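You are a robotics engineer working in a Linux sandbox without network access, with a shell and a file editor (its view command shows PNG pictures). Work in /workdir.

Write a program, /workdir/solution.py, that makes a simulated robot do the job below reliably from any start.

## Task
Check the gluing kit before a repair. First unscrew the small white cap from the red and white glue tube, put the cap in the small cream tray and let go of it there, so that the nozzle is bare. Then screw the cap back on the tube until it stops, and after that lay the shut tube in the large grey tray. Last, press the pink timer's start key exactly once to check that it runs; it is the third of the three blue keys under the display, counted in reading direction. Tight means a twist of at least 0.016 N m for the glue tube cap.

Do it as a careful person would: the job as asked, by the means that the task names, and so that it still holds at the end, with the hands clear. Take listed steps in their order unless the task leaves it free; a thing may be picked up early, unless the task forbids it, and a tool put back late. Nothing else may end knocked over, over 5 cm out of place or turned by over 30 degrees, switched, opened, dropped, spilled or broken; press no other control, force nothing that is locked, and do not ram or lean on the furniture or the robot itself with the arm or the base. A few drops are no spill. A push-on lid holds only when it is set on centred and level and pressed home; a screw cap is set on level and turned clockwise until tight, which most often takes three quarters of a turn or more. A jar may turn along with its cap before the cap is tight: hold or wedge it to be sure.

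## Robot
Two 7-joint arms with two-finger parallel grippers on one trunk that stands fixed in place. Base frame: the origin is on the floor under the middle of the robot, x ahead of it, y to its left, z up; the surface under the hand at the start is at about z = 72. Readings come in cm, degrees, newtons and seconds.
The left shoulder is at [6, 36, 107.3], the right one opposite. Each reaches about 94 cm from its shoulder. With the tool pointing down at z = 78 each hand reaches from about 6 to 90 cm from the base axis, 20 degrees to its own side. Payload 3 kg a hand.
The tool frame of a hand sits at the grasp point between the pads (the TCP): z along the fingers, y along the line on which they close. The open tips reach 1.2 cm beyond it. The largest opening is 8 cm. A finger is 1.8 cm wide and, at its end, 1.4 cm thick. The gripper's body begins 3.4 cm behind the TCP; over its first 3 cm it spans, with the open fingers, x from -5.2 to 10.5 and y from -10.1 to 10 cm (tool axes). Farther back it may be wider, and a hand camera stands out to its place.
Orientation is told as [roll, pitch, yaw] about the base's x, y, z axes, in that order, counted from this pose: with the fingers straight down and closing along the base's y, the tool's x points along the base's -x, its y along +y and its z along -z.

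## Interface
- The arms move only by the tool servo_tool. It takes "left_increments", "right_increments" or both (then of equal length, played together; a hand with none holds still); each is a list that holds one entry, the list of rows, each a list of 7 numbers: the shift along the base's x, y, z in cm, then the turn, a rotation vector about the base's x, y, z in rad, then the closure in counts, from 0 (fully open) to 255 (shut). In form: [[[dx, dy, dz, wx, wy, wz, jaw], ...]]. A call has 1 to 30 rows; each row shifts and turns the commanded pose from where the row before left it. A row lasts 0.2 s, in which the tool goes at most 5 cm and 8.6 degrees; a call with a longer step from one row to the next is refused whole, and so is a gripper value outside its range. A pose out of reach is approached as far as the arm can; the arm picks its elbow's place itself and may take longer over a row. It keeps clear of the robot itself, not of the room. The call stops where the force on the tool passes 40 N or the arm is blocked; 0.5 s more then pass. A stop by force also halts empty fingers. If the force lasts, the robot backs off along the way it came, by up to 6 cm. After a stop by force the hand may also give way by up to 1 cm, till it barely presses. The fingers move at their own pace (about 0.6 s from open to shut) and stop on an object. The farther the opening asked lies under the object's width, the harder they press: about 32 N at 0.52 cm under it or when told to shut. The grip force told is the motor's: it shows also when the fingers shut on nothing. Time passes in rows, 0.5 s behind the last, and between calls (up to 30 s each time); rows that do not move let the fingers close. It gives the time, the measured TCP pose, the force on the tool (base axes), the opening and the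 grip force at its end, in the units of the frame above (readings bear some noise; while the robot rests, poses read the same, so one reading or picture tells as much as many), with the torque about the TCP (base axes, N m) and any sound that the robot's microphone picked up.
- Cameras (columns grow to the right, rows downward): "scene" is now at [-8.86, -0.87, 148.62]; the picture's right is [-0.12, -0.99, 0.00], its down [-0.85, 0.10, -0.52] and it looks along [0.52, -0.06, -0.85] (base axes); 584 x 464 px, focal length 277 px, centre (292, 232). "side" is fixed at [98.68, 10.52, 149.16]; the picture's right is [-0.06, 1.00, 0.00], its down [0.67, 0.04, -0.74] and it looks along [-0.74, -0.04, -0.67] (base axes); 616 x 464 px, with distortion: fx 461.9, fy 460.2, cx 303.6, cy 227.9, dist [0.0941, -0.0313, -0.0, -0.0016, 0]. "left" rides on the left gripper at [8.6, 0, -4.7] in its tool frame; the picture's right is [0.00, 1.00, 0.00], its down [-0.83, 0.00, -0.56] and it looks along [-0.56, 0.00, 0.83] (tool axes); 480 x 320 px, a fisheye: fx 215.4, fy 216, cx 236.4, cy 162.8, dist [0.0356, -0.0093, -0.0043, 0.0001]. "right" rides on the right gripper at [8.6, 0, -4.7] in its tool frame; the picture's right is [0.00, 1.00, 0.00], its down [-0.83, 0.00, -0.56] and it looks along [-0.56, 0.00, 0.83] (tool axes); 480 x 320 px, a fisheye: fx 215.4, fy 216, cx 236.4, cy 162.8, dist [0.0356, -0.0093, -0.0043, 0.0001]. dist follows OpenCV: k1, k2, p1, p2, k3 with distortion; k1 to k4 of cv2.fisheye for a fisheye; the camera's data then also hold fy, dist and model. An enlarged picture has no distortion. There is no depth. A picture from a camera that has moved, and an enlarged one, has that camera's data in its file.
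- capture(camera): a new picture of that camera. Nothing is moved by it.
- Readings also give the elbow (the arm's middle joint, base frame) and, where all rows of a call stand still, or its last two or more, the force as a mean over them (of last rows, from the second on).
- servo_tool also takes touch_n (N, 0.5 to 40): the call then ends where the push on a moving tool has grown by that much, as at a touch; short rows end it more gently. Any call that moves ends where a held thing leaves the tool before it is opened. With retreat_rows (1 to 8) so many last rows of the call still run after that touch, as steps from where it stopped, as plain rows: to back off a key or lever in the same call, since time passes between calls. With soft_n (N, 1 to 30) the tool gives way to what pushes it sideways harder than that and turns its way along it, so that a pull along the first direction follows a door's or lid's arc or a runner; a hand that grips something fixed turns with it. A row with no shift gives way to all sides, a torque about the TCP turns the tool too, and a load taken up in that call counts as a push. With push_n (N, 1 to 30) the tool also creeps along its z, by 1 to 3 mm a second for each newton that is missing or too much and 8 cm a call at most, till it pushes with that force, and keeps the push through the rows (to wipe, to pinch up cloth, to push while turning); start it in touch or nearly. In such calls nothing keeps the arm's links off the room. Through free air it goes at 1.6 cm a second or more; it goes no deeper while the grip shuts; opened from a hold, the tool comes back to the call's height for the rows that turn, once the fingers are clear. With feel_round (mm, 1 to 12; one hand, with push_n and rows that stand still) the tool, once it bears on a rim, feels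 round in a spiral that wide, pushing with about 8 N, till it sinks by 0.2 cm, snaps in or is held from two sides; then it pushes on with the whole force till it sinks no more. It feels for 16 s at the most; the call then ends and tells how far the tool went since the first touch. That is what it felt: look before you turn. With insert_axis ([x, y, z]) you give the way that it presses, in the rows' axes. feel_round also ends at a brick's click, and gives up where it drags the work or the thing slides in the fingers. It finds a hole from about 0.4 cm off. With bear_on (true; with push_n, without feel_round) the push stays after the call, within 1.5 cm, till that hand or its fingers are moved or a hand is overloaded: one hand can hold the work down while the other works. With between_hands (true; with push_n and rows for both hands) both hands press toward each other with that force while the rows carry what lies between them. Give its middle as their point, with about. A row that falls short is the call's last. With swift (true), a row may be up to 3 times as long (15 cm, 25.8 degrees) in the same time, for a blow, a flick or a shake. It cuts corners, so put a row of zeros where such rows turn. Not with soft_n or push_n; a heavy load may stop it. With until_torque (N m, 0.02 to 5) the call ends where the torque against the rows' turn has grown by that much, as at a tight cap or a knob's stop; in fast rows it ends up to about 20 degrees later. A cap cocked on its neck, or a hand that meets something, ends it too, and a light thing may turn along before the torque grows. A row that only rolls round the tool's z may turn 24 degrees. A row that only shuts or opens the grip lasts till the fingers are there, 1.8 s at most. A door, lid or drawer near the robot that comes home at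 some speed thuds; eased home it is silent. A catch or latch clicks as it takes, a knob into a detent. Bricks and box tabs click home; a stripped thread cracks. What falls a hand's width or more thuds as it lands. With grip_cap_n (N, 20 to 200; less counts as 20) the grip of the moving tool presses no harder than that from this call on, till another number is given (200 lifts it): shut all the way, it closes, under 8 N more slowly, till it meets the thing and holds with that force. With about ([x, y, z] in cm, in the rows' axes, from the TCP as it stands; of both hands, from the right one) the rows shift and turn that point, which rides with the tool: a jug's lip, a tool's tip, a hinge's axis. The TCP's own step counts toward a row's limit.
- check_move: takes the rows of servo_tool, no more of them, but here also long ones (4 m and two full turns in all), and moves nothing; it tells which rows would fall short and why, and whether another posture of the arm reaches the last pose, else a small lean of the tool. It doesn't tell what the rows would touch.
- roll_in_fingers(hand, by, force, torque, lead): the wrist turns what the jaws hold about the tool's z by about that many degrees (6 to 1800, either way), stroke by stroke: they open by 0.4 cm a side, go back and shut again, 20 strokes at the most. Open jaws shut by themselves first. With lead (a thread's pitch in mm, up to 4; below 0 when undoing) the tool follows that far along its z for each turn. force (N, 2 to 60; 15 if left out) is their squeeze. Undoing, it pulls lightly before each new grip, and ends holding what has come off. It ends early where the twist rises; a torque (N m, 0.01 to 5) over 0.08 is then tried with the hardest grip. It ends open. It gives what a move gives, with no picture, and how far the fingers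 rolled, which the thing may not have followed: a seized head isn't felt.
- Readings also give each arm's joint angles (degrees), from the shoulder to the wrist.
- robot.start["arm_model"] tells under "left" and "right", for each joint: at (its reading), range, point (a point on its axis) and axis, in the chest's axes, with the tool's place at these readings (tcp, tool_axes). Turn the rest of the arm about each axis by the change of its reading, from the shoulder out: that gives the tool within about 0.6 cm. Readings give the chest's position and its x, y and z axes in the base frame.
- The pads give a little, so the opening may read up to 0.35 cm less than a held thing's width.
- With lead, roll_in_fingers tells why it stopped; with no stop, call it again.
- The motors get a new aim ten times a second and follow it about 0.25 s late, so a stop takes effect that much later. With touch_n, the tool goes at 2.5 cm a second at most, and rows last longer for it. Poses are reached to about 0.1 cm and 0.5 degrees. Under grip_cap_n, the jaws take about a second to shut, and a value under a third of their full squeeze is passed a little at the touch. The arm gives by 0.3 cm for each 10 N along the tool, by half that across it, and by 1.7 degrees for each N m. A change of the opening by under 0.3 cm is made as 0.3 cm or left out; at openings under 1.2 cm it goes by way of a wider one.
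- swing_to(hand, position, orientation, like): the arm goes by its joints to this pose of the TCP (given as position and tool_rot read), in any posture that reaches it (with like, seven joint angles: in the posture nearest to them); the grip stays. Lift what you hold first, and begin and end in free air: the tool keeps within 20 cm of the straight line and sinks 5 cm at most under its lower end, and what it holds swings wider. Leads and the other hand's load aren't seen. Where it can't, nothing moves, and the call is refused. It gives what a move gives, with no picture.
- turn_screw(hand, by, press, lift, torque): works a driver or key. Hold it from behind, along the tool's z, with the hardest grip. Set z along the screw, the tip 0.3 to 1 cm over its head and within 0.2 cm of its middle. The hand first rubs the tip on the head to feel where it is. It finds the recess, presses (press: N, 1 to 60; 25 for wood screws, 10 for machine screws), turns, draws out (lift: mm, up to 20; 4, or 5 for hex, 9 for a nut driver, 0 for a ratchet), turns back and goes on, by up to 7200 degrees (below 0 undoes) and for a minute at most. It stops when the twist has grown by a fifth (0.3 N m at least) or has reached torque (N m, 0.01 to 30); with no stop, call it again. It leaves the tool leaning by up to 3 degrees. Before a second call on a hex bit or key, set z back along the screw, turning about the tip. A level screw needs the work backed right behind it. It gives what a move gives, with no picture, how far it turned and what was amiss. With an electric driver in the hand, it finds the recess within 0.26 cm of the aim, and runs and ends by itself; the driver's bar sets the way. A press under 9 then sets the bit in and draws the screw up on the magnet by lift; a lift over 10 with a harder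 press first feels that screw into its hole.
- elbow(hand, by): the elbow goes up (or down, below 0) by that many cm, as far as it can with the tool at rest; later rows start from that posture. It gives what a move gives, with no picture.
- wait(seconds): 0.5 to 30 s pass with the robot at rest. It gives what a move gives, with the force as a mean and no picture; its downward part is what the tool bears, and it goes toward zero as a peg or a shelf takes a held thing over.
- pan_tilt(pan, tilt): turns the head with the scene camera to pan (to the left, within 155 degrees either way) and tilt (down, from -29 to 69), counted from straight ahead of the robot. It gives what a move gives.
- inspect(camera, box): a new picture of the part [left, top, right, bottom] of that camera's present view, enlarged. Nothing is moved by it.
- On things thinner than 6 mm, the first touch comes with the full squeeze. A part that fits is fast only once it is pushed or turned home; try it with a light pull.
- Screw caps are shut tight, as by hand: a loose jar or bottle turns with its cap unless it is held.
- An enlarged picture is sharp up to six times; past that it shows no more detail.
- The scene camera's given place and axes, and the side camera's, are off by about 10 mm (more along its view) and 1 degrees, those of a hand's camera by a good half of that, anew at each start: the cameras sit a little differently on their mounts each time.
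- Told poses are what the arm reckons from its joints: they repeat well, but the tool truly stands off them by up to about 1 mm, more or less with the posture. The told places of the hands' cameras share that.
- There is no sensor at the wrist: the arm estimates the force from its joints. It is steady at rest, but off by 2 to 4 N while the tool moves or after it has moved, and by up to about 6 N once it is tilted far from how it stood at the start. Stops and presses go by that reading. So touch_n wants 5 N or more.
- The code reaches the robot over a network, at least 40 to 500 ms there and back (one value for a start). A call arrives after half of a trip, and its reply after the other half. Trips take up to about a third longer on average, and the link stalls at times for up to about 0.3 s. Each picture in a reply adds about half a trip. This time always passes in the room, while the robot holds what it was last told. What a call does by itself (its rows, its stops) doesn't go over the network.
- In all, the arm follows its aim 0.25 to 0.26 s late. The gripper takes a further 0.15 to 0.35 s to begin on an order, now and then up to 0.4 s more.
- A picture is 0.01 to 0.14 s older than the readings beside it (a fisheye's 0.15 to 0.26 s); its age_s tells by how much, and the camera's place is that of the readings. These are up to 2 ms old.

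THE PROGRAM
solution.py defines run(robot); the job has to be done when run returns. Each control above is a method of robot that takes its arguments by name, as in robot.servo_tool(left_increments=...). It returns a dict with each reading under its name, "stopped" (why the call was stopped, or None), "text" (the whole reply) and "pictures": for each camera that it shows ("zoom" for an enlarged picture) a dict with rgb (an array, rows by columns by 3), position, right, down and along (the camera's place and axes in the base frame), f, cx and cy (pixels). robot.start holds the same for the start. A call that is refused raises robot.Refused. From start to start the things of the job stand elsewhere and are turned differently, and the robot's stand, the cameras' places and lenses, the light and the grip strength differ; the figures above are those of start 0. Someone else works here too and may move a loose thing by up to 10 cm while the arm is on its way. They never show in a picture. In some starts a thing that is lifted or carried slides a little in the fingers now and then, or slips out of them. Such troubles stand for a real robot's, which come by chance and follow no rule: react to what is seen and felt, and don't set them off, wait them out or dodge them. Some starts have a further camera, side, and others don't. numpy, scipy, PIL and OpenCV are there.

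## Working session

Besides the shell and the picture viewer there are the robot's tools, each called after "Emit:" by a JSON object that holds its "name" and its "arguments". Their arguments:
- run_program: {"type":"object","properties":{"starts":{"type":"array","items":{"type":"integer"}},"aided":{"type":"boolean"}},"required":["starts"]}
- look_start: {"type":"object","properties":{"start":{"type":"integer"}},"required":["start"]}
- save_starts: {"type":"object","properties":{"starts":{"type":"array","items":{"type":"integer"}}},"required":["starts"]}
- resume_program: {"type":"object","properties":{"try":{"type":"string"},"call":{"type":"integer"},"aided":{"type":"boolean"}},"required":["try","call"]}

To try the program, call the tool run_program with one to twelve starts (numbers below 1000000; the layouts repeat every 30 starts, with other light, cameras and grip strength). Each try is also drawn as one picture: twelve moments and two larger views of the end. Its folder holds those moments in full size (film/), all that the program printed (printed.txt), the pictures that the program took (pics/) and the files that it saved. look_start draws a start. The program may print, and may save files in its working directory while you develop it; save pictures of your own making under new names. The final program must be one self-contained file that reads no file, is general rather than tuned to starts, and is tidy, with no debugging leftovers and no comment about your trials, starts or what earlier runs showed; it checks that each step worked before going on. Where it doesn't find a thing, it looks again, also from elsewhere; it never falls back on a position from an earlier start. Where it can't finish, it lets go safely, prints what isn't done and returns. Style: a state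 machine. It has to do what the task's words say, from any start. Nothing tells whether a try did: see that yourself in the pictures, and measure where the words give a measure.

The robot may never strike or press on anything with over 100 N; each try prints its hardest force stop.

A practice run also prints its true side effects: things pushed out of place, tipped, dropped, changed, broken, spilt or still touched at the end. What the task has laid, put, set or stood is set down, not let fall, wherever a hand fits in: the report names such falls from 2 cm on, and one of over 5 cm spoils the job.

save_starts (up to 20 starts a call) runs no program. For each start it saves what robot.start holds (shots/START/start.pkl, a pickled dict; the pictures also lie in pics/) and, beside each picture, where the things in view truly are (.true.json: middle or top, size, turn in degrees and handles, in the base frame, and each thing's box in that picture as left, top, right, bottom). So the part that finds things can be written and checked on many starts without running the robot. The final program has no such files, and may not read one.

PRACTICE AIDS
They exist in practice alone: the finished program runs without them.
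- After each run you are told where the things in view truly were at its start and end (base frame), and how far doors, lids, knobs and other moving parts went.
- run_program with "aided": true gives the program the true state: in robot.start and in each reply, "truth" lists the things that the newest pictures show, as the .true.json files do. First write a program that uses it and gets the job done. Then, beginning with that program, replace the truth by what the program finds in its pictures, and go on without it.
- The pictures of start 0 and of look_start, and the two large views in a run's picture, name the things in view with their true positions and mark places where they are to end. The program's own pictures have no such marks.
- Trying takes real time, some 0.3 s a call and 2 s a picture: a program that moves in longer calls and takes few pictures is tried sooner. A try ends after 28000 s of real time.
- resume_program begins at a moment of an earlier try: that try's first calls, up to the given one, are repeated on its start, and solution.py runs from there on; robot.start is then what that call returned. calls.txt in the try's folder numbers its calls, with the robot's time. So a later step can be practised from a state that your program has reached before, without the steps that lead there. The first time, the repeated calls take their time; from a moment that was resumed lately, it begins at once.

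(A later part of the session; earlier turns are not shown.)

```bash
        self.where = {}                 # the last known pose of each thing
        self.scene_error = np.zeros(3)  # what must be added to places that the scene camera gives
        self.hold = None                # where the right hand holds the tube up
        self.tube_in_hand = None        # its pose in the right tool's frame, while it is held
        self.cap_in_hand = None         # its pose in the left tool's frame
        self.cap = Cap.SHUT
        self.cap_spot = None            # where a loose cap was let go
        self.turned = 0                 # how far the cap has been screwed on
        self.surveyed = self.cap_stowed = self.tube_laid = self.key_pressed = False

    # ---- the state machine

    def next_state(self):
        if not self.surveyed:
            return State.SURVEY
        if self.tube_laid:
            return State.DONE if self.key_pressed else State.PRESS_START
        if self.tube_in_hand is None:
            return State.FETCH_TUBE
        if self.cap in (Cap.UPRIGHT, Cap.CROSSWISE):
            return State.SEAT_CAP if self.cap_stowed else State.STOW_CAP
        return {Cap.SHUT: State.UNSCREW, Cap.BY_ITS_ENDS: State.STOW_CAP, Cap.LOOSE: State.FETCH_CAP,
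                Cap.ON_NECK: State.TIGHTEN, Cap.TIGHT: State.LAY_TUBE}[self.cap]

    def run(self):
        visits = Counter()
        while (state := self.next_state()) is not State.DONE and visits[state] < 6:
            visits[state] += 1
            print(f"{self.rig.reading['clock']:.0f} s: {state.name}")
            try:
                getattr(self, state.name.lower())()
            except Setback as setback:
                print(f"  {setback}")
                self.note(setback)
        self.finish()

    def note(self, setback):
        """Keep track of where a thing that slipped has gone."""
        if not isinstance(setback, Slipped):
            return
        spot = np.r_[self.rig.tool(setback.hand)[:2, 3], TABLE]
        if setback.hand == RIGHT:
            self.tube_in_hand = None
            self.where.pop(TUBE.name, None)
        if self.cap is not Cap.TIGHT and self.cap is not Cap.SHUT:
            if setback.hand == LEFT or self.cap is Cap.ON_NECK and not self.turned:
                self.cap, self.cap_spot = Cap.LOOSE, spot
        self.rig.call("wait", seconds=1.5)

    def finish(self):
        """Set down whatever is still held, clear the hands and say what is left undone."""
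        undone = [step for step, done in (
            ("putting the cap in the cream tray", self.cap_stowed),
            ("screwing the cap back on", self.cap is Cap.TIGHT),
            ("laying the shut tube in the grey tray", self.tube_laid),
            ("pressing the timer's start key", self.key_pressed)) if not done]
        for step in (self.free_left_hand, self.free_right_hand, self.park_left, self.park_right):
            try:
                step()
            except Setback as setback:
                print(f"  {setback}")
                self.note(setback)
        print("Not done: " + "; ".join(undone) if undone else "The job is done.")

    def free_left_hand(self):
        if self.cap in (Cap.UPRIGHT, Cap.CROSSWISE, Cap.BY_ITS_ENDS):
            self.stow_cap()

    def free_right_hand(self):
        if self.tube_in_hand is not None:
            self.lay_tube()

    # ---- getting the arms in and out of each other's way

    def leaning(self, hand):
        return yaw_and_lean(self.rig.aim[hand])[1] < -30

    def clear_left(self):
        """Bring the left hand up over the tube's height, fingers down."""
        rig = self.rig
        if rig.least_gap[LEFT] and self.cap in (Cap.SHUT, Cap.ON_NECK, Cap.TIGHT):
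            rig.open(LEFT, 2.4)
        if self.leaning(LEFT):
            rig.rise(LEFT, OVER_TUBE - 2)
            away = np.r_[self.hold[0], self.hold[1] + 14, OVER_TUBE]
            rig.move({LEFT: rig.route(LEFT, (away, -100, -90), (away, -110, 0))})
        rig.rise(LEFT, OVER_TUBE)

    def park_left(self):
        self.clear_left()
        position, yaw, lean = PARKED[LEFT]
        self.rig.go(LEFT, position if self.hold is None else np.r_[self.hold[0], position[1:]], yaw, lean)

    def right_hand_down(self):
        """Bring the right hand back from its sideways hold, fingers down."""
        if self.leaning(RIGHT):
            self.park_left()
            self.rig.move({RIGHT: self.rig.route(RIGHT, (self.hold, 100, -90), (self.hold, 110, 0))})
        self.rig.rise(RIGHT, HOLD_HEIGHT)

    def park_right(self):
        self.right_hand_down()
        self.rig.go(RIGHT, *PARKED[RIGHT])

    def make_room(self, spot):
        """Take the right hand away from a spot where the left hand has to work."""
        rig = self.rig
        if self.tube_in_hand is None:
            return self.park_right()
        if not self.leaning(RIGHT):
            self.hold_tube_up()
        if rig.aim[RIGHT][1, 3] > spot[1] - 16:
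            if rig.aim[LEFT][1, 3] < rig.aim[RIGHT][1, 3] + 15:
                rig.rise(LEFT, OVER_TUBE - 2)
            way = max(self.hold[1] - spot[1] + 17, 0)
            rig.go(RIGHT, self.hold + (-min(way / 5, 6), -way, 0), 100 - min(way / 2, 20), -90)

    # ---- finding things

    def spot_in(self, view, thing, centre, half_size, least=0.45):
        """The pose of a thing that a view shows round a point, or None."""
        for score, placed in search(view, thing, centre, half_size)[:3]:
            placed, share = refine([view], thing.shape, placed, thing.spread)
            if min(score, share) > least:
                return placed
        return None

    def look_for(self, camera, thing, centre, half_size, least=0.45):
        reach = np.broadcast_to(half_size, 2) + 0.5 * thing.radius
        view = self.rig.look(camera, centre + patch([-reach[0], reach[0]], [-reach[1], reach[1]], [0]))
        return self.spot_in(view, thing, centre, half_size, least)

    def find_on_table(self, thing, view=None):
        """Find a thing anywhere: with the scene camera, else with the hands' cameras."""
        view = view or self.rig.look("scene", WORKSPACE[0] + patch([-26, 26], [-48, 48], [0]))
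        for camera in ("scene", "whole scene", RIGHT, LEFT):
            if camera != "scene":
                view = self.rig.look(camera.split()[-1])
            placed = self.spot_in(view, thing, *WORKSPACE, least=0.35)
            if placed is not None:
                self.where[thing.name] = placed if camera in HANDS else pose(self.scene_error) @ placed
                return self.where[thing.name]
        self.where.pop(thing.name, None)
        raise Setback(f"the {thing.name} is not to be seen")

    def approach(self, hand, thing, hover):
        """Bring a hand over a thing, which may have been moved; hover(pose) gives the place."""
        for _ in range(4):
            if thing.name not in self.where:
                self.rig.rise(hand, 96)
                self.find_on_table(thing)
            spot, yaw = thing.spot(self.where[thing.name])
            self.rig.go(hand, *hover(self.where[thing.name]), still=1)
            placed = self.look_for(hand, thing, spot, 6)
            if placed is None:
                placed = self.spot_in(self.rig.look(hand), thing, spot, 16)
            if placed is None:
                del self.where[thing.name]
                continue
            self.where[thing.name] = placed
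            new_spot, new_yaw = thing.spot(placed)
            if np.linalg.norm(new_spot - spot) < 4 and abs(wrap(new_yaw - yaw, -thing.period / 2, thing.period)) < 25:
                return placed
        raise Setback(f"the {thing.name} was not found from near by")

    def confirm(self, hand, thing, points):
        """Measure a thing once more from close by, just before touching it."""
        view = self.rig.look(hand, carry(self.where[thing.name], points))
        placed, share = refine([view], thing.shape, self.where[thing.name], thing.spread)
        if share < 0.45:
            raise Setback(f"the {thing.name} is no longer where it was")
        self.where[thing.name] = placed
        return placed

    def survey(self):
        rig = self.rig
        sway = np.random.default_rng(int(rig.reading["clock"])).uniform(-6, 6, 3) * (1, 1, 0.4)
        if rig.reading["clock"] > 10:
            rig.call("pan_tilt", pan=float(2 * sway[0] - 5), tilt=float(55 + sway[1]))
            rig.look("scene")
        else:
            sway *= 0
        rig.move({hand: rig.route(hand, (PARKED[hand][0] + sway, *PARKED[hand][1:])) for hand in HANDS})
        rig.calibrate()
        view = rig.look("scene", WORKSPACE[0] + patch([-26, 26], [-48, 48], [0]))
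        self.scene_error = np.zeros(3)
        seen = GREY_TRAY.spot(self.find_on_table(GREY_TRAY, view))[0]
        placed = self.look_for(RIGHT, GREY_TRAY, seen, 9, least=0.35)
        if placed is None:
            raise Setback("the hand's camera does not show the grey tray")
        self.where[GREY_TRAY.name], self.scene_error = placed, GREY_TRAY.spot(placed)[0] - seen
        for thing in (TUBE, CREAM_TRAY, TIMER):
            self.find_on_table(thing, view)
        self.hold = np.array([np.clip(TUBE.spot(self.where[TUBE.name])[0][0] + 10, 44, 66), 6, HOLD_HEIGHT])
        self.surveyed = True

    # ---- the tube

    def tube_grasp(self, tube, over=0.0):
        """Position, yaw and lean of the right tool for taking a tube that lies so."""
        position = carry(tube, TUBE_GRASP * Z) + TUBE_GRASP[0] * Z
        position[2] = max(position[2], TABLE + TIP + 0.2) + over
        yaw = self.rig.easy_yaw(RIGHT, position, yaw_of(tube[:3, 2]))
        return position, yaw, float(np.clip(angle_between(tube[:3, 2], Z) - 90, -12, 25))

    def fetch_tube(self):
        rig = self.rig
        self.right_hand_down()
        if rig.aim[LEFT][1, 3] < PARKED[LEFT][0][1] - 8:
            self.park_left()
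        rig.opening[RIGHT] = 5.0
        tube = self.approach(RIGHT, TUBE, lambda tube: self.tube_grasp(tube, 14))
        rig.go(RIGHT, *self.tube_grasp(tube, 4.5), still=1)
        tube = self.confirm(RIGHT, TUBE, patch([0], [-3, 3], [-13, 3]))
        rig.go(RIGHT, *self.tube_grasp(tube, 2.5))
        if rig.go(RIGHT, *self.tube_grasp(tube), step=0.5, touch_n=9):
            rig.shift(RIGHT, 0.25 * Z)
        if not rig.grasp(RIGHT, 1.5, 3.2):
            rig.open(RIGHT, 5)
            raise Setback("the fingers missed the tube")
        grasped = inverse(rig.tool(RIGHT)) @ tube
        self.tube_in_hand = pose(grasped[:3, 3] * (1, 0, 1), frame(grasped[:3, 2] * (1, 0, 1), -Z))
        rig.shift(RIGHT, 7 * Z, step=2)

    def measure_grip(self):
        """See in the right hand's camera how the tube now sits in the fingers."""
        view = self.rig.look(RIGHT, carry(self.rig.tool(RIGHT) @ self.tube_in_hand,
                                          patch([0], [-2, 2], [-TUBE_LENGTH, 1])))
        about_pads = nudge((0, 0, TUBE_GRASP[2]))
        pads = view.tool @ self.tube_in_hand @ about_pads
        for spread in ((0.25, 0.05, 0.3, 1, 3, 3), (0.6, 0.1, 1.0, 2, 10, 10)):
            step, shares = fit(lambda step: [(view, gripped_tube_shape, inverse(view.eye) @ pads
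                                              @ nudge(step) @ inverse(about_pads))], spread)
            if shares[0] > 0.42:
                self.tube_in_hand = inverse(view.tool) @ pads @ nudge(step) @ inverse(about_pads)
                return view
        raise Setback("the tube does not sit in the fingers as it should")

    def hold_tube_up(self):
        """Hold the tube upright at the working place."""
        rig = self.rig
        stops = [(self.hold, 100, -90)]
        if self.leaning(RIGHT):
            if np.linalg.norm(rig.aim[RIGHT][:3, 3] - self.hold) > 3:
                self.clear_left()
        else:
            rig.rise(RIGHT, HOLD_HEIGHT - 6)
            stops.insert(0, (self.hold, 110, 0))
        if np.linalg.norm(rig.aim[RIGHT][:3, 3] - self.hold) > 3 or len(stops) > 1:
            rig.move({RIGHT: rig.route(RIGHT, *stops)}, still=1)
        view = self.measure_grip()
        tube = view.tool @ self.tube_in_hand
        if angle_between(tube[:3, 2], Z) > 2.5:
            rig.move({RIGHT: [tilted_to(tube, Z, view.tool[:3, 3]) @ rig.aim[RIGHT]]}, swing=4, still=1)
            view = self.measure_grip()
        return view

    def over_tube(self, tube, height, yaw):
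        """The left tool's pose on the axis of the tube."""
        return pose(carry(tube, height * Z), frame(-tube[:3, 2], -heading(yaw)))

    def bring_left_over(self, tube, height, yaw):
        rig, goal = self.rig, self.over_tube(tube, height, yaw)
        way = [goal]
        if np.linalg.norm(rig.aim[LEFT][:2, 3] - goal[:2, 3]) > 2:
            rig.rise(LEFT, goal[2, 3] - 1)
        rig.move({LEFT: rig.route(LEFT, (goal[:3, 3], yaw, 0))[:-1] + way}, still=1)

    def sight_tube(self, from_below, top_shape, spins):
        """The held tube's pose, from the right hand's view and from left views between spins."""
        rig, guess = self.rig, from_below.tool @ self.tube_in_hand
        views = []
        for angle in spins:
            if angle:
                rig.spin(LEFT, angle, still=1)
            views.append(rig.look(LEFT, carry(guess, np.r_[ball(1.2 * Z, 1.8), ball(-11 * Z, 1.5)])))

        def scene(step):
            tube = guess @ nudge(step[:6])
            return ([(view, shape, inverse(view.eye) @ tube)
                     for shape in (top_shape, gripped_tube_shape) for view in views]
                    + [(from_below, gripped_tube_shape, inverse(pose(step[6:]) @ from_below.eye) @ tube)])

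        step, shares = fit(scene, (0.25, 0.15, 0.25, 1, 1.5, 3, 0.12, 0.12, 0.12))
        if shares[len(views):].mean() < 0.28:
            raise Setback("the left hand's camera does not show the tube")
        return guess @ nudge(step[:6]), views, shares[:len(views)].mean()

    def lay_tube(self):
        rig = self.rig
        self.right_hand_down()
        for _ in range(4):
            if GREY_TRAY.name not in self.where:
                rig.go(RIGHT, self.hold + (0, 4, 4), 110)
                self.find_on_table(GREY_TRAY)
            spot, yaw = GREY_TRAY.spot(self.where[GREY_TRAY.name])
            yaw = rig.easy_yaw(RIGHT, spot, yaw, 180)
            middle = spot + 1.8 * heading(yaw)
            rig.move({RIGHT: rig.route(RIGHT, (middle + 16 * Z, yaw, -5), (middle + 11 * Z, yaw, -5))}, still=1)
            if self.grey_tray_unmoved():
                break
            del self.where[GREY_TRAY.name]
            rig.rise(RIGHT, HOLD_HEIGHT)
        else:
            raise Setback("the grey tray was not found from near by")
        self.measure_grip()
        slope = angle_between(self.tube_in_hand[:3, 2], -Z) - 90
        lean = float(np.clip(-5 - slope, -9, 9))
        underside = carry(pose(axes=pointing_down(yaw, lean)) @ self.tube_in_hand,
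                          [(0, 0, -1.2), (0, 0, -TUBE_LENGTH)])[:, 2] - (1.2, 0.1)
        height = max(0.6 - underside.min(), 2.2)
        rig.go(RIGHT, middle + (height + 1.5) * Z, yaw, lean, step=2.5)
        if rig.go(RIGHT, middle + height * Z, yaw, lean, step=0.3, touch_n=7):
            rig.shift(RIGHT, 0.2 * Z)
        if rig.aim[RIGHT][2, 3] > TABLE + height + 1.2:
            raise Setback("something is in the way over the grey tray")
        rig.open(RIGHT, 4.6)
        self.where[TUBE.name], self.tube_in_hand = rig.tool(RIGHT) @ self.tube_in_hand, None
        rig.move({RIGHT: [pose(5 * Z) @ rig.aim[RIGHT]]}, step=1.7)
        rig.go(RIGHT, middle + 21 * Z, yaw, still=1)
        view = rig.look(RIGHT, spot + patch([-15, 15], [-15, 15], [0]))
        tube, tray = (self.spot_in(view, thing, spot, 8, 0.3) for thing in (TUBE, GREY_TRAY))
        if tube is None:
            raise Setback("the tube is not to be seen in the grey tray")
        tray = self.where[GREY_TRAY.name] if tray is None else tray
        if depth_inside(tray, 26, 18, carry(tube, [2.5 * Z, -TUBE_LENGTH * Z])).min() < 0:
            raise Setback("the tube does not lie inside the grey tray")
        self.tube_laid = True

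    def grey_tray_unmoved(self):
        """The tube hides the tray from the hand's camera, so the scene camera checks it."""
        seen = pose(-self.scene_error) @ self.where[GREY_TRAY.name]
        view = self.rig.look("scene", ball(seen[:3, 3], 20))
        placed, share = refine([view], GREY_TRAY.shape, seen, (0.5, 0.5, 0.2, 1, 1, 2))
        return share > 0.33 and np.linalg.norm(placed[:2, 3] - seen[:2, 3]) < 1.2

    # ---- the cap on the tube

    def grip_cap(self, goal):
        """Come down over the upright cap to a pose of the left tool, and shut the fingers."""
        rig = self.rig
        rig.move({LEFT: [goal @ nudge((0, 0, -3)), goal @ nudge((0, 0, -1.2)), goal]}, step=1.2, still=1)
        if not rig.grasp(LEFT, *CAP_WIDTHS):
            rig.open(LEFT, 2.4)
            raise Setback("the fingers missed the cap")

    def fresh_grip(self, angle):
        """Let the cap go, roll the wrist by whole sixths of a turn, and take the cap again."""
        self.rig.open(LEFT, 2.3)
        self.rig.spin(LEFT, 60 * int(angle / 60))
        if not self.rig.grasp(LEFT, *CAP_WIDTHS):
            raise Slipped(LEFT)

    def cap_is_caught(self):
        """Pull lightly at the cap: the other hand feels it if the thread holds."""
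        rig, rest = self.rig, self.rig.aim[LEFT]
        before = rig.force(RIGHT)[2]
        rig.move({LEFT: [rest @ nudge((0, 0, -0.2))]}, still=2)
        slack = max(before, rig.force(RIGHT)[2]) if before < 0 else before
        rig.move({LEFT: [rest @ nudge((0, 0, -0.42))]}, still=2)
        caught = rig.force(RIGHT)[2] > slack + 2 and rig.force(RIGHT)[2] > before + 4
        if caught:
            rig.move({LEFT: [rest @ nudge((0, 0, -0.1))]})
        return caught

    def unscrew(self):
        rig = self.rig
        self.clear_left()
        rig.opening[LEFT] = 2.4
        from_below = self.hold_tube_up()
        self.bring_left_over(from_below.tool @ self.tube_in_hand, 5.2, 10)
        tube, _, share = self.sight_tube(from_below, tight_cap_shape, (0, -90, -90))
        if share < 0.25:
            raise Setback("the cap is not to be seen on the tube")
        on_flats = wrap(yaw_of(tube[:3, 0]) - 90, -205, 60)
        self.grip_cap(self.over_tube(tube, CAP_HOME + CAP_GRASP, on_flats))
        for stroke in range(6):
            if stroke:
                self.fresh_grip(WRIST_RANGE[0] + 15 - rig.wrist(LEFT))
            rig.spin(LEFT, min(240, WRIST_RANGE[1] - rig.wrist(LEFT)), PITCH, swing=15, still=2)
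            if stroke >= 2 and not self.cap_is_caught():
                break
        else:
            raise Setback("the cap does not come off")
        self.cap, self.turned = Cap.UPRIGHT, 0
        self.cap_in_hand = upright((0, 0, CAP_GRASP), -Z)
        rig.move({LEFT: [rig.aim[LEFT] @ nudge((0, 0, -3.4))]}, step=1.2)
        rig.spin(LEFT, 10 - wrap(yaw_and_lean(rig.aim[LEFT])[0], -150), still=1)
        self.sight_cap_and_neck(from_below, tube)
        print("  the cap is off and the nozzle is bare")

    def measure_held_cap(self, view):
        """See in a view of the left hand how the cap sits in its fingers."""
        across = self.cap is Cap.CROSSWISE
        about_pads = nudge((0, 0, 0.7))
        pads = view.tool @ self.cap_in_hand @ about_pads
        for spread in ((0.12, 0.03, 0.15, 1, 3), (0.35, 0.05, 0.4, 2, 10)):
            step, shares = fit(lambda step: [(view, cap_shape, inverse(view.eye) @ pads
                                              @ nudge(step) @ inverse(about_pads))], spread)
            if shares[0] > (0.3 if across else 0.35):
                self.cap_in_hand = inverse(view.tool) @ pads @ nudge(step) @ inverse(about_pads)
                return
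        raise Setback("the cap does not sit in the fingers as it should")

    def sight_cap_and_neck(self, from_below, guess):
        """The poses of the tube and of the cap held over it, from close views of both hands."""
        rig = self.rig
        cap = rig.tool(LEFT) @ self.cap_in_hand
        near = np.r_[ball(carry(guess, -Z), 1.6), ball(cap[:3, 3], 1.2)]
        left = rig.look(LEFT, np.r_[near, ball(carry(cap, CAP_LENGTH * Z), 0.8)])
        right = rig.look(RIGHT, near)
        self.measure_held_cap(left)
        cap = left.tool @ self.cap_in_hand
        top_shape = nozzle_shape if self.cap is Cap.UPRIGHT else gripped_tube_shape

        def scene(step):
            tube, held, off = guess @ nudge(step[:6]), cap @ nudge(step[9:]), pose(step[6:9])
            by_left, by_right = inverse(left.eye), inverse(off @ right.eye)
            return [(left, top_shape, by_left @ tube), (right, mouth_shape, by_right @ held),
                    (left, gripped_tube_shape, by_left @ tube), (left, cap_shape, by_left @ held),
                    (right, gripped_tube_shape, by_right @ tube),
                    (from_below, gripped_tube_shape, inverse(off @ from_below.eye) @ tube)]

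        step, shares = fit(scene, (0.12, 0.12, 0.15, 0.6, 0.8, 2, 0.1, 0.1, 0.1, 0.12, 0.04, 0.12, 1, 2))
        if shares[0] < 0.25 or shares[1] < 0.35:
            raise Setback("the bare nozzle and the cap's mouth are not to be seen")
        self.cap_in_hand = inverse(left.tool) @ cap @ nudge(step[9:])
        return guess @ nudge(step[:6]), cap @ nudge(step[9:])

    def seat_cap(self):
        rig = self.rig
        if not self.leaning(LEFT) and np.linalg.norm(rig.aim[LEFT][:2, 3] - self.hold[:2]) > 3:
            rig.rise(LEFT, TABLE + 9)
            side = 0 if self.cap is Cap.UPRIGHT else 14
            rig.go(LEFT, np.r_[self.hold[:2] + (0, side), OVER_TUBE], -110 if side else 10)
        from_below = self.hold_tube_up()
        guess = from_below.tool @ self.tube_in_hand
        if self.cap is Cap.UPRIGHT:
            self.bring_left_over(guess, 3.0 + self.cap_in_hand[2, 3], 10)
            guess = self.sight_tube(from_below, nozzle_shape, (-90, 90))[0]
        else:
            over = carry(guess, 3.4 * Z) - pointing_down(-100, -90) @ self.cap_in_hand[:3, 3]
            rig.move({LEFT: rig.route(LEFT, (rig.aim[LEFT][:3, 3], -100, -90),
                                      (over + 2 * Z, -100, -90), (over, -100, -90))}, still=1)
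        tube, cap = self.sight_cap_and_neck(from_below, guess)
        if angle_between(cap[:3, 2], tube[:3, 2]) > 3:
            rig.move({LEFT: [tilted_to(cap, tube[:3, 2], cap[:3, 3]) @ rig.aim[LEFT]]}, still=1)
            tube, cap = self.sight_cap_and_neck(from_below, tube)
        aligned = pose(tube[:3, 3] - cap[:3, 3]) @ rig.aim[LEFT]

        def mouth_at(height, aside=(0, 0)):
            return pose(tube[:3, :3] @ (*aside, height)) @ aligned

        rig.move({LEFT: [mouth_at(2.4), mouth_at(NECK_TOP + 0.3)]}, step=0.8, still=2)
        unloaded = rig.force(RIGHT)[2]
        tries = [(0, 0)] + [radius * heading(angle)[:2] for radius, count in ((0.08, 6), (0.16, 12))
                            for angle in np.arange(count) * 360 / count]
        for aside in tries:
            rig.move({LEFT: [mouth_at(NECK_TOP + 0.2, aside), mouth_at(THREAD_TOP + 0.1, aside)]},
                     step=0.2, still=2)
            if rig.force(RIGHT)[2] > unloaded - 2.5:
                break
            rig.move({LEFT: [mouth_at(NECK_TOP + 0.2, aside)]})
        else:
            rig.move({LEFT: [mouth_at(3)]}, step=1.2)
            raise Setback("the cap does not go over the neck")
        for height in THREAD_TOP - np.arange(0.05, 0.5, 0.12):
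            rig.move({LEFT: [mouth_at(height, aside)]}, still=2)
            if rig.force(RIGHT)[2] < unloaded - 1.5:
                break
        else:
            rig.move({LEFT: [mouth_at(3)]}, step=1.2)
            raise Setback("the cap met no thread")
        self.where[TUBE.name] = pose(tube[:3, :3] @ (*aside, 0)) @ tube
        crosswise, self.cap = self.cap is Cap.CROSSWISE, Cap.ON_NECK
        if crosswise:
            rig.open(LEFT, 2.6)
            rig.move({LEFT: [rig.aim[LEFT] @ nudge((0, 0, -5))]}, step=1.5)

    def retake_cap_on_neck(self):
        """Take the cap, which sits on the neck, from above."""
        rig = self.rig
        self.clear_left()
        rig.opening[LEFT] = 2.6
        from_below = self.hold_tube_up()
        self.bring_left_over(from_below.tool @ self.tube_in_hand, 5.8, -80)
        tube, views, _ = self.sight_tube(from_below, gripped_tube_shape, (0, 90))
        cap, share = refine(views, cap_shape, tube @ nudge((0, 0, THREAD_TOP)), (0.06, 0.06, 0.25, 5, 5))
        if share < 0.28:
            self.cap, self.cap_spot = Cap.LOOSE, np.r_[self.hold[:2], TABLE]
            raise Setback("the cap is no longer on the neck")
        height = carry(inverse(tube), cap[:3, 3])[2]
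        self.grip_cap(self.over_tube(tube, height + CAP_GRASP, 10))
        self.where[TUBE.name], self.cap_in_hand = tube, upright((0, 0, CAP_GRASP), -Z)
        if not self.turned:
            rig.move({LEFT: [rig.aim[LEFT] @ nudge((0, 0, 0.12))]}, still=2)

    def twist(self, tube):
        """The clockwise torque about the tube's axis that the right hand bears."""
        arm = self.rig.tool(RIGHT)[:3, 3] - tube[:3, 3]
        moment = self.rig.reading[RIGHT + "_moment"] + np.cross(arm / 100, self.rig.force(RIGHT))
        return -float(moment @ tube[:3, 2])

    def start_thread(self, tube):
        """Turn the cap about the tube's axis, and check that the thread has taken it."""
        rig = self.rig
        angles = np.arange(8, rig.wrist(LEFT) - WRIST_RANGE[0], 8)
        rig.move({LEFT: [tube @ nudge((0, 0, -PITCH * a / 360, 0, 0, -a)) @ inverse(tube) @ rig.aim[LEFT]
                         for a in angles]}, still=2)
        if not self.cap_is_caught():
            self.cap = Cap.UPRIGHT
            rig.move({LEFT: [rig.aim[LEFT] @ nudge((0, 0, -3.2))]}, step=1.2)
            raise Setback("the thread did not take the cap")
        self.turned = angles[-1]
        rig.open(LEFT, 2.3)
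        height = THREAD_TOP - PITCH * self.turned / 360 + CAP_GRASP
        rig.move({LEFT: [self.over_tube(tube, height, yaw_and_lean(rig.aim[LEFT])[0])]})

    def tighten(self):
        rig = self.rig
        if not rig.least_gap[LEFT]:
            self.retake_cap_on_neck()
        tube = self.where[TUBE.name]
        if not self.turned:
            self.start_thread(tube)
        twist = 0.0
        while twist < TIGHT:
            if self.turned > 2 * FREE_TURN + 200:
                self.cap = Cap.SHUT
                raise Setback("the cap turns without coming to a stop")
            if not rig.least_gap[LEFT] or rig.wrist(LEFT) < WRIST_RANGE[0] + 8:
                rig.open(LEFT, 2.3)
                rig.spin(LEFT, 60 * int((WRIST_RANGE[1] + 5 - rig.wrist(LEFT)) / 60), still=3)
                slack = self.twist(tube)
                if not rig.grasp(LEFT, *CAP_WIDTHS):
                    raise Slipped(LEFT)
            elif not twist:
                slack = self.twist(tube)
            angle = max(7, min(FREE_TURN - self.turned, rig.wrist(LEFT) - WRIST_RANGE[0]))
            rig.spin(LEFT, -angle, PITCH, swing=12, still=3)
            self.turned += angle
            twist = self.twist(tube) - slack
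        print(f"  the cap stopped after {self.turned:.0f} degrees, at {twist:.2f} N m")
        rig.open(LEFT, 2.4)
        self.check_cap_home()

    def check_cap_home(self):
        rig = self.rig
        rig.move({LEFT: [rig.aim[LEFT] @ nudge((0, 0, -4.2))]}, step=1.5)
        yaw = wrap(yaw_and_lean(rig.aim[LEFT])[0], -260)
        tube, views, _ = self.sight_tube(self.measure_grip(), gripped_tube_shape, (-80 - yaw, 90))
        cap, share = refine(views, cap_shape, tube @ nudge((0, 0, CAP_HOME)), (0.06, 0.06, 0.2, 4, 4))
        height = carry(inverse(tube), cap[:3, 3])[2]
        if share < 0.25 or height > CAP_HOME + 0.22 or angle_between(cap[:3, 2], tube[:3, 2]) > 6:
            self.cap = Cap.SHUT
            raise Setback("the cap does not sit home on the tube")
        self.cap = Cap.TIGHT

    # ---- the cap off the tube

    def stow_cap(self):
        rig = self.rig
        standing = self.cap is Cap.UPRIGHT

        def hover(tray, height=11.0):
            spot, yaw = CREAM_TRAY.spot(tray)
            yaw = wrap(yaw + (120 if standing else 90), -110, 180)
            return spot + height * Z + (height > 9) * heading(yaw), yaw, 0

        if self.leaning(LEFT):
            self.clear_left()
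        for _ in range(3):
            tray = self.where.get(CREAM_TRAY.name)
            spot = CREAM_TRAY.spot(self.find_on_table(CREAM_TRAY) if tray is None else tray)[0]
            self.make_room(spot)
            rig.rise(LEFT, TABLE + 11)
            tray = self.approach(LEFT, CREAM_TRAY, hover)
            if np.linalg.norm(CREAM_TRAY.spot(tray)[0] - spot) < 4:
                break
        spot, yaw, _ = hover(tray, 0.3)
        goal = pose(spot, pointing_down(yaw))
        if standing:
            self.measure_held_cap(rig.look(LEFT, ball(rig.tool(LEFT)[:3, 3], 2.3)))
            cap = goal @ self.cap_in_hand
            if angle_between(cap[:3, 2], Z) > 4:
                goal = tilted_to(cap, Z, spot) @ goal
            goal = pose(spot - carry(goal, self.cap_in_hand[:3, 3])) @ goal
        else:
            goal = pose((TIP + 0.05) * Z) @ goal
        rig.move({LEFT: rig.route(LEFT, (goal[:3, 3] + 4 * Z, yaw, 0))[:-1] + [pose(3 * Z) @ goal]})
        if rig.move({LEFT: [pose(0.6 * Z) @ goal]}, step=0.5, still=2, touch_n=8):
            rig.rise(LEFT, TABLE + 11)
            raise Setback("something is in the way over the cream tray")
        if not rig.lower_until_borne(LEFT, 1.2):
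            raise Setback("the cap did not meet the floor of the tray")
        rig.shift(LEFT, 0.08 * Z)
        released = rig.tool(LEFT) @ self.cap_in_hand
        rig.open(LEFT, rig.gap(LEFT) + 1.2)
        self.cap, self.cap_spot = Cap.LOOSE, np.r_[spot[:2], TABLE]
        rig.shift(LEFT, 3.5 * Z, step=1.2)
        thing, cap = self.find_cap(released if standing else None)
        tray = self.look_for(LEFT, CREAM_TRAY, self.cap_spot, 4, least=0.33)
        self.where[CREAM_TRAY.name] = self.where[CREAM_TRAY.name] if tray is None else tray
        if depth_inside(self.where[CREAM_TRAY.name], 10, 7, carry(cap, 1.2 * Z)) < 0:
            raise Setback("the cap is not inside the cream tray")
        self.cap_stowed = True
        print("  the cap rests in the cream tray")

    def view_cap(self, spot, yaw):
        """Two views of the table round a spot, from the left hand."""
        rig, views = self.rig, []
        rig.go(LEFT, spot + 8.5 * Z, yaw, still=1)
        for angle in (0, -60):
            if angle:
                rig.spin(LEFT, angle, still=1)
            views.append(rig.look(LEFT, ball(spot + 1.2 * Z, 4)))
        return views

    def best_cap(self, views, candidates):
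        """Of some guesses (thing, pose), the one that fits the views best, if any fits."""
        fits = [(*refine(views, cap_shape, placed, thing.spread), thing) for thing, placed in candidates]
        placed, share, thing = max(fits, key=lambda fitted: fitted[1], default=(None, 0, None))
        return (thing, placed) if share > 0.45 else None

    def cap_guesses(self, view, centre, half_size, count):
        matches = [(score, thing, placed) for thing in (LYING_CAP, STANDING_CAP)
                   for score, placed in search(view, thing, centre, half_size)]
        return [match[1:] for match in sorted(matches, key=lambda match: -match[0])[:count]]

    def examine_for_cap(self, spot, expected=None):
        views = self.view_cap(spot, yaw_and_lean(self.rig.aim[LEFT])[0])
        found = None if expected is None else self.best_cap(views, [(STANDING_CAP, expected)])
        if not found:
            guesses = [guess for view in views for guess in self.cap_guesses(view, spot, 3.5, 3)]
            guesses += [(thing, placed @ nudge((0, 0, CAP_LENGTH, 180))) for thing, placed in guesses
                        if thing is LYING_CAP]
            found = self.best_cap(views, guesses)
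        return found

    def find_cap(self, expected=None):
        """Find the loose cap, first where it was let go and then ever farther from there."""
        rig, examined = self.rig, []
        found = expected is not None and self.examine_for_cap(self.cap_spot, expected)
        for offset in ((0, 0), (-2, 20), (-2, -20), (18, 0), (16, 20), (16, -20)):
            if found:
                break
            centre = self.cap_spot + (*offset, 0)
            self.make_room(centre - 6 * Y)
            rig.rise(LEFT, TABLE + 18)
            rig.go(LEFT, centre + (2, 0, 21), 0, still=1)
            view = rig.look(LEFT, centre + patch([-14, 14], [-14, 14], [0]))
            for thing, placed in self.cap_guesses(view, centre, 14, 4):
                spot = thing.spot(placed)[0]
                if not found and all(np.linalg.norm(spot - other) > 2.5 for other in examined):
                    examined.append(spot)
                    self.make_room(spot)
                    rig.go(LEFT, spot + 12 * Z, 10)
                    found = self.examine_for_cap(spot)
        if not found:
            raise Setback("the cap is not to be seen")
        self.where["cap"] = found
        self.cap_spot = found[0].spot(found[1])[0]
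        return found

    def clearance(self, tool, opening):
        """How far the left hand at a pose stays from the trays' walls and from the timer."""
        side = opening / 2
        hand = carry(tool, np.vstack([
            patch([-0.9, 0, 0.9], np.outer([-1, 1], side + np.array([0, 0.7, 1.45])).ravel(), [TIP, -0.5]),
            patch([-1, 1], [-side - 2.7, side + 2.7], [-2]),
            patch([-2, 0, 2], np.linspace(-10, 10, 21), [-3.4]),
            patch(np.linspace(3, 10.5, 8), [-2, 0, 2], [-3.4])]))
        room = 9.0
        for thing, length, width, height in ((CREAM_TRAY, 11, 8, 2.2), (GREY_TRAY, 26, 18, 5.3), (TIMER, 8, 8, 4.7)):
            low = hand[hand[:, 2] < TABLE + height]
            if thing.name in self.where and len(low):
                depth = depth_inside(self.where[thing.name] @ inverse(thing.rest), length, width, low)
                room = min(room, (-depth if thing is TIMER else abs(depth - 0.25) - 0.25).min())
        return room

    def grasp_for_lying(self, cap):
        """The best way to take a lying cap: its hold, the tool's pose and the opening."""
        along, options = yaw_of(cap[:3, 2]), []
        for hold, yaws, height, opening in ((Cap.CROSSWISE, [0], 0.9, 2.2),
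                                            (Cap.BY_ITS_ENDS, [90, 270], 1.56, 4.2),
                                            (Cap.CROSSWISE, [180], 0.9, 2.2)):
            for yaw, skew, dx, dy in product(yaws, (0, -15, 15), (0, -0.3, 0.3, -0.55, 0.55), (0, -0.25, 0.25)):
                axes = pointing_down(along + yaw + skew)
                tool = pose(carry(cap, height * Z) + axes @ (dx, dy, -0.65), axes)
                tool[2, 3] = max(tool[2, 3], TABLE + TIP + 0.08)
                kind = Cap.BY_ITS_ENDS if yaw == 180 else hold
                merit = (min(self.clearance(tool, opening), 0.4) - 0.002 * abs(skew)
                         - 0.1 * (abs(dx) + abs(dy)) - 0.12 * (kind is Cap.BY_ITS_ENDS))
                options.append((merit, kind, tool, opening))
        return max(options, key=lambda option: option[0])[1:]

    def fetch_cap(self):
        rig = self.rig
        if "cap" not in self.where:
            if self.leaning(LEFT) or rig.aim[LEFT][2, 3] > HOLD_HEIGHT:
                self.clear_left()
            rig.opening[LEFT] = 2.6
            self.find_cap()
        thing, cap = self.where.pop("cap")
        if thing is STANDING_CAP:
            hold, opening = Cap.UPRIGHT, 2.4
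            goal = pose(carry(cap, CAP_GRASP * Z), pointing_down(yaw_and_lean(rig.aim[LEFT])[0]))
        else:
            hold, goal, opening = self.grasp_for_lying(cap)
        rig.opening[LEFT] = opening
        position = goal[:3, 3]
        yaw = rig.easy_yaw(LEFT, position, yaw_and_lean(goal)[0])
        rig.move({LEFT: rig.route(LEFT, (position + 6 * Z, yaw, 0), (position + 3.2 * Z, yaw, 0))}, still=1)
        near, share = refine([rig.look(LEFT, ball(carry(cap, 1.5 * Z), 2.4))], cap_shape, cap, (0.1, 0.1, 0.1, 2, 2))
        if share < 0.3:
            raise Setback("the cap is no longer where it was")
        if rig.go(LEFT, position, yaw, step=0.5, touch_n=8):
            rig.shift(LEFT, 0.2 * Z)
        if not rig.grasp(LEFT, *((2.4, 3.7) if opening > 3 else CAP_WIDTHS)):
            rig.open(LEFT, opening)
            raise Setback("the fingers missed the cap")
        held = inverse(rig.tool(LEFT)) @ cap
        self.cap = hold
        self.cap_in_hand = pose(held[:3, 3] * (1, 0, 1), frame(held[:3, 2] * (1, 0.001, 1), X if thing is STANDING_CAP else Z))
        rig.shift(LEFT, 4 * Z, step=1.5)

    # ---- the timer

    def press_start(self):
        rig = self.rig
        if rig.aim[RIGHT][1, 3] > -10:
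            self.park_right()
        rig.opening[LEFT] = 0

        def finger_over(timer, height):
            """The tool's place with the leading edge of its shut fingers over the start key."""
            key, yaw = carry(timer, START_KEY + (0.1, -0.55, height)), yaw_of(timer[:3, 1]) - 90
            return key - pointing_down(yaw, -10) @ (-0.89, 0, TIP), rig.easy_yaw(LEFT, key, yaw), -10

        timer = self.approach(LEFT, TIMER, lambda timer: (finger_over(timer, 0)[0] + (2, 0, 13), finger_over(timer, 0)[1], 0))
        rig.go(LEFT, *finger_over(timer, 3.5), still=1)
        timer = self.confirm(LEFT, TIMER, patch([-1.5, 5], [-4.5, 4.5], [0]))
        rig.go(LEFT, *finger_over(timer, 0.5), step=1.2, still=2)
        unloaded = rig.force(LEFT) @ timer[:3, 2]
        for height in np.arange(0.2, -0.9, -0.1):
            rig.go(LEFT, *finger_over(timer, height), still=2)
            push = rig.force(LEFT) @ timer[:3, 2] - unloaded
            if push > 9:
                break
        self.key_pressed = True
        rig.go(LEFT, *finger_over(timer, 3.5), step=1.5, still=1)
        self.confirm(LEFT, TIMER, patch([-1.5, 5], [-4.5, 4.5], [0]))
        rig.call("wait", seconds=2)
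        self.confirm(LEFT, TIMER, patch([-1.5, 5], [-4.5, 4.5], [0]))


def run(robot):
    Job(robot).run()
E
sed -i '1s/.*/from collections import Counter\nfrom dataclasses import dataclass\nfrom enum import Enum, auto\nfrom itertools import product/' src/a_geometry.py
cat > dev/hooks.py <<'E'


# ======== development hooks ========
import pickle, sys, traceback, time
np.set_printoptions(precision=2, suppress=True, linewidth=200)
REC = []; DBG = []; KNOWN = {}
def dbg(*a): DBG.append(" ".join(str(x) for x in a))
_fit = fit
OVER = []
def fit(scene, spread, search=True):
    v, sh = _fit(scene, spread, search)
    f = sys._getframe(1); who = f.f_code.co_name + "<" + f.f_back.f_code.co_name
    items = []
    for view, shape, placed in scene(v):
        rows = shape(inverse(placed)[:3, 3]); items.append((view.lens.get("n", -1), pixels(view.lens, carry(placed, rows[:, :3])).astype(np.float32)))
    OVER.append((who, sh, items))
    dbg("   fit", len(OVER) - 1, who, "pics", sorted({n for n, _ in items}), "v", v, "sh", sh)
    return v, sh
class Spy:
    def __init__(s, robot):
        s.r = robot; s.start = robot.start; s.Refused = robot.Refused; s.n = 0; s.pics = 0
        REC.append(("start", {}, robot.start))
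    def __getattr__(s, name):
        def call(**k):
            o = getattr(s.r, name)(**k); s.n += 1
            for p in (o.get("pictures") or {}).values(): p["n"] = s.pics; s.pics += 1
            REC.append((name, k, o))
            f = sys._getframe(1); names = []
            while f and len(names) < 7:
                names.append(f.f_code.co_name); f = f.f_back
            who = "<".join([n for n in names if n not in ("call", "move", "run", "<module>")][:2])
            if "left_position" in o:
                g = lambda h, n: np.array(o.get(h + "_mean " + n, o[h + "_" + n]))
                hs = "".join(h[0].upper() for h in HANDS if h + "_increments" in k)
                dbg(s.n, "%.1f" % o["clock"], who, hs, "L", np.array(o["left_position"]), "y%.0f" % o["left_tool_rot"][2], "j%.0f" % o["left_joint angles"][6], "g", o["left_finger_gap"], "F", g("left", "force").round(1), "| R", np.array(o["right_position"]).round(1), "j%.0f" % o["right_joint angles"][6], "g", o["right_finger_gap"], "F", g("right", "force").round(1), "Mz", o["right_moment"][2], o["stopped"] or "", o.get("heard") or "")
            else:
                t = {x["name"]: x for x in o.get("truth") or [] if "centre" in x}
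                dbg(s.n, "pic", s.pics - 1, k["camera"], who, *[f"{n[-4:]} {t[n]['centre']} t{t[n].get('tilt')} y{t[n].get('yaw')}" for n in ("glue tube", "glue tube cap") if n in t])
            return o
        return call
_print = print
def print(*a):
    _print(*a); dbg("##", *a)
def prepare(job): pass
def run(robot):
    try:
        job = Job(Spy(robot)); prepare(job); job.run()
    except Exception:
        print(traceback.format_exc()[-900:])
    finally:
        open("dbg.txt", "w").write("\n".join(DBG) + "\n")
        pickle.dump((REC, OVER), open("rec.pkl", "wb"))
E
cat > dev/build.sh <<'E'
#!/bin/bash
# usage: build.sh [extra files...]   (no args: the clean program)
cd /workdir; cat src/*.py "$@" > solution.py; python3 -m py_compile solution.py && python3 -m pyflakes solution.py 2>/dev/null | head; wc -l solution.py
E
chmod +x dev/build.sh; dev/build.sh dev/hooks.py; grep -h "touch\|asked" runs/013_start39/printed.txt | head -3
```

```text
1609 solution.py
  ! 126.1 servo_tool {'the left tool went since the first touch': [-0.02, -0.2, -0.6]}
the left tool went since the first touch: [-0.02, -0.2, -0.6]
  ! 148.9 servo_tool {'stopped': 'stopped in row 2 (left hand): the torque grew by the amount asked; the commanded pose is now the measured one'}
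```

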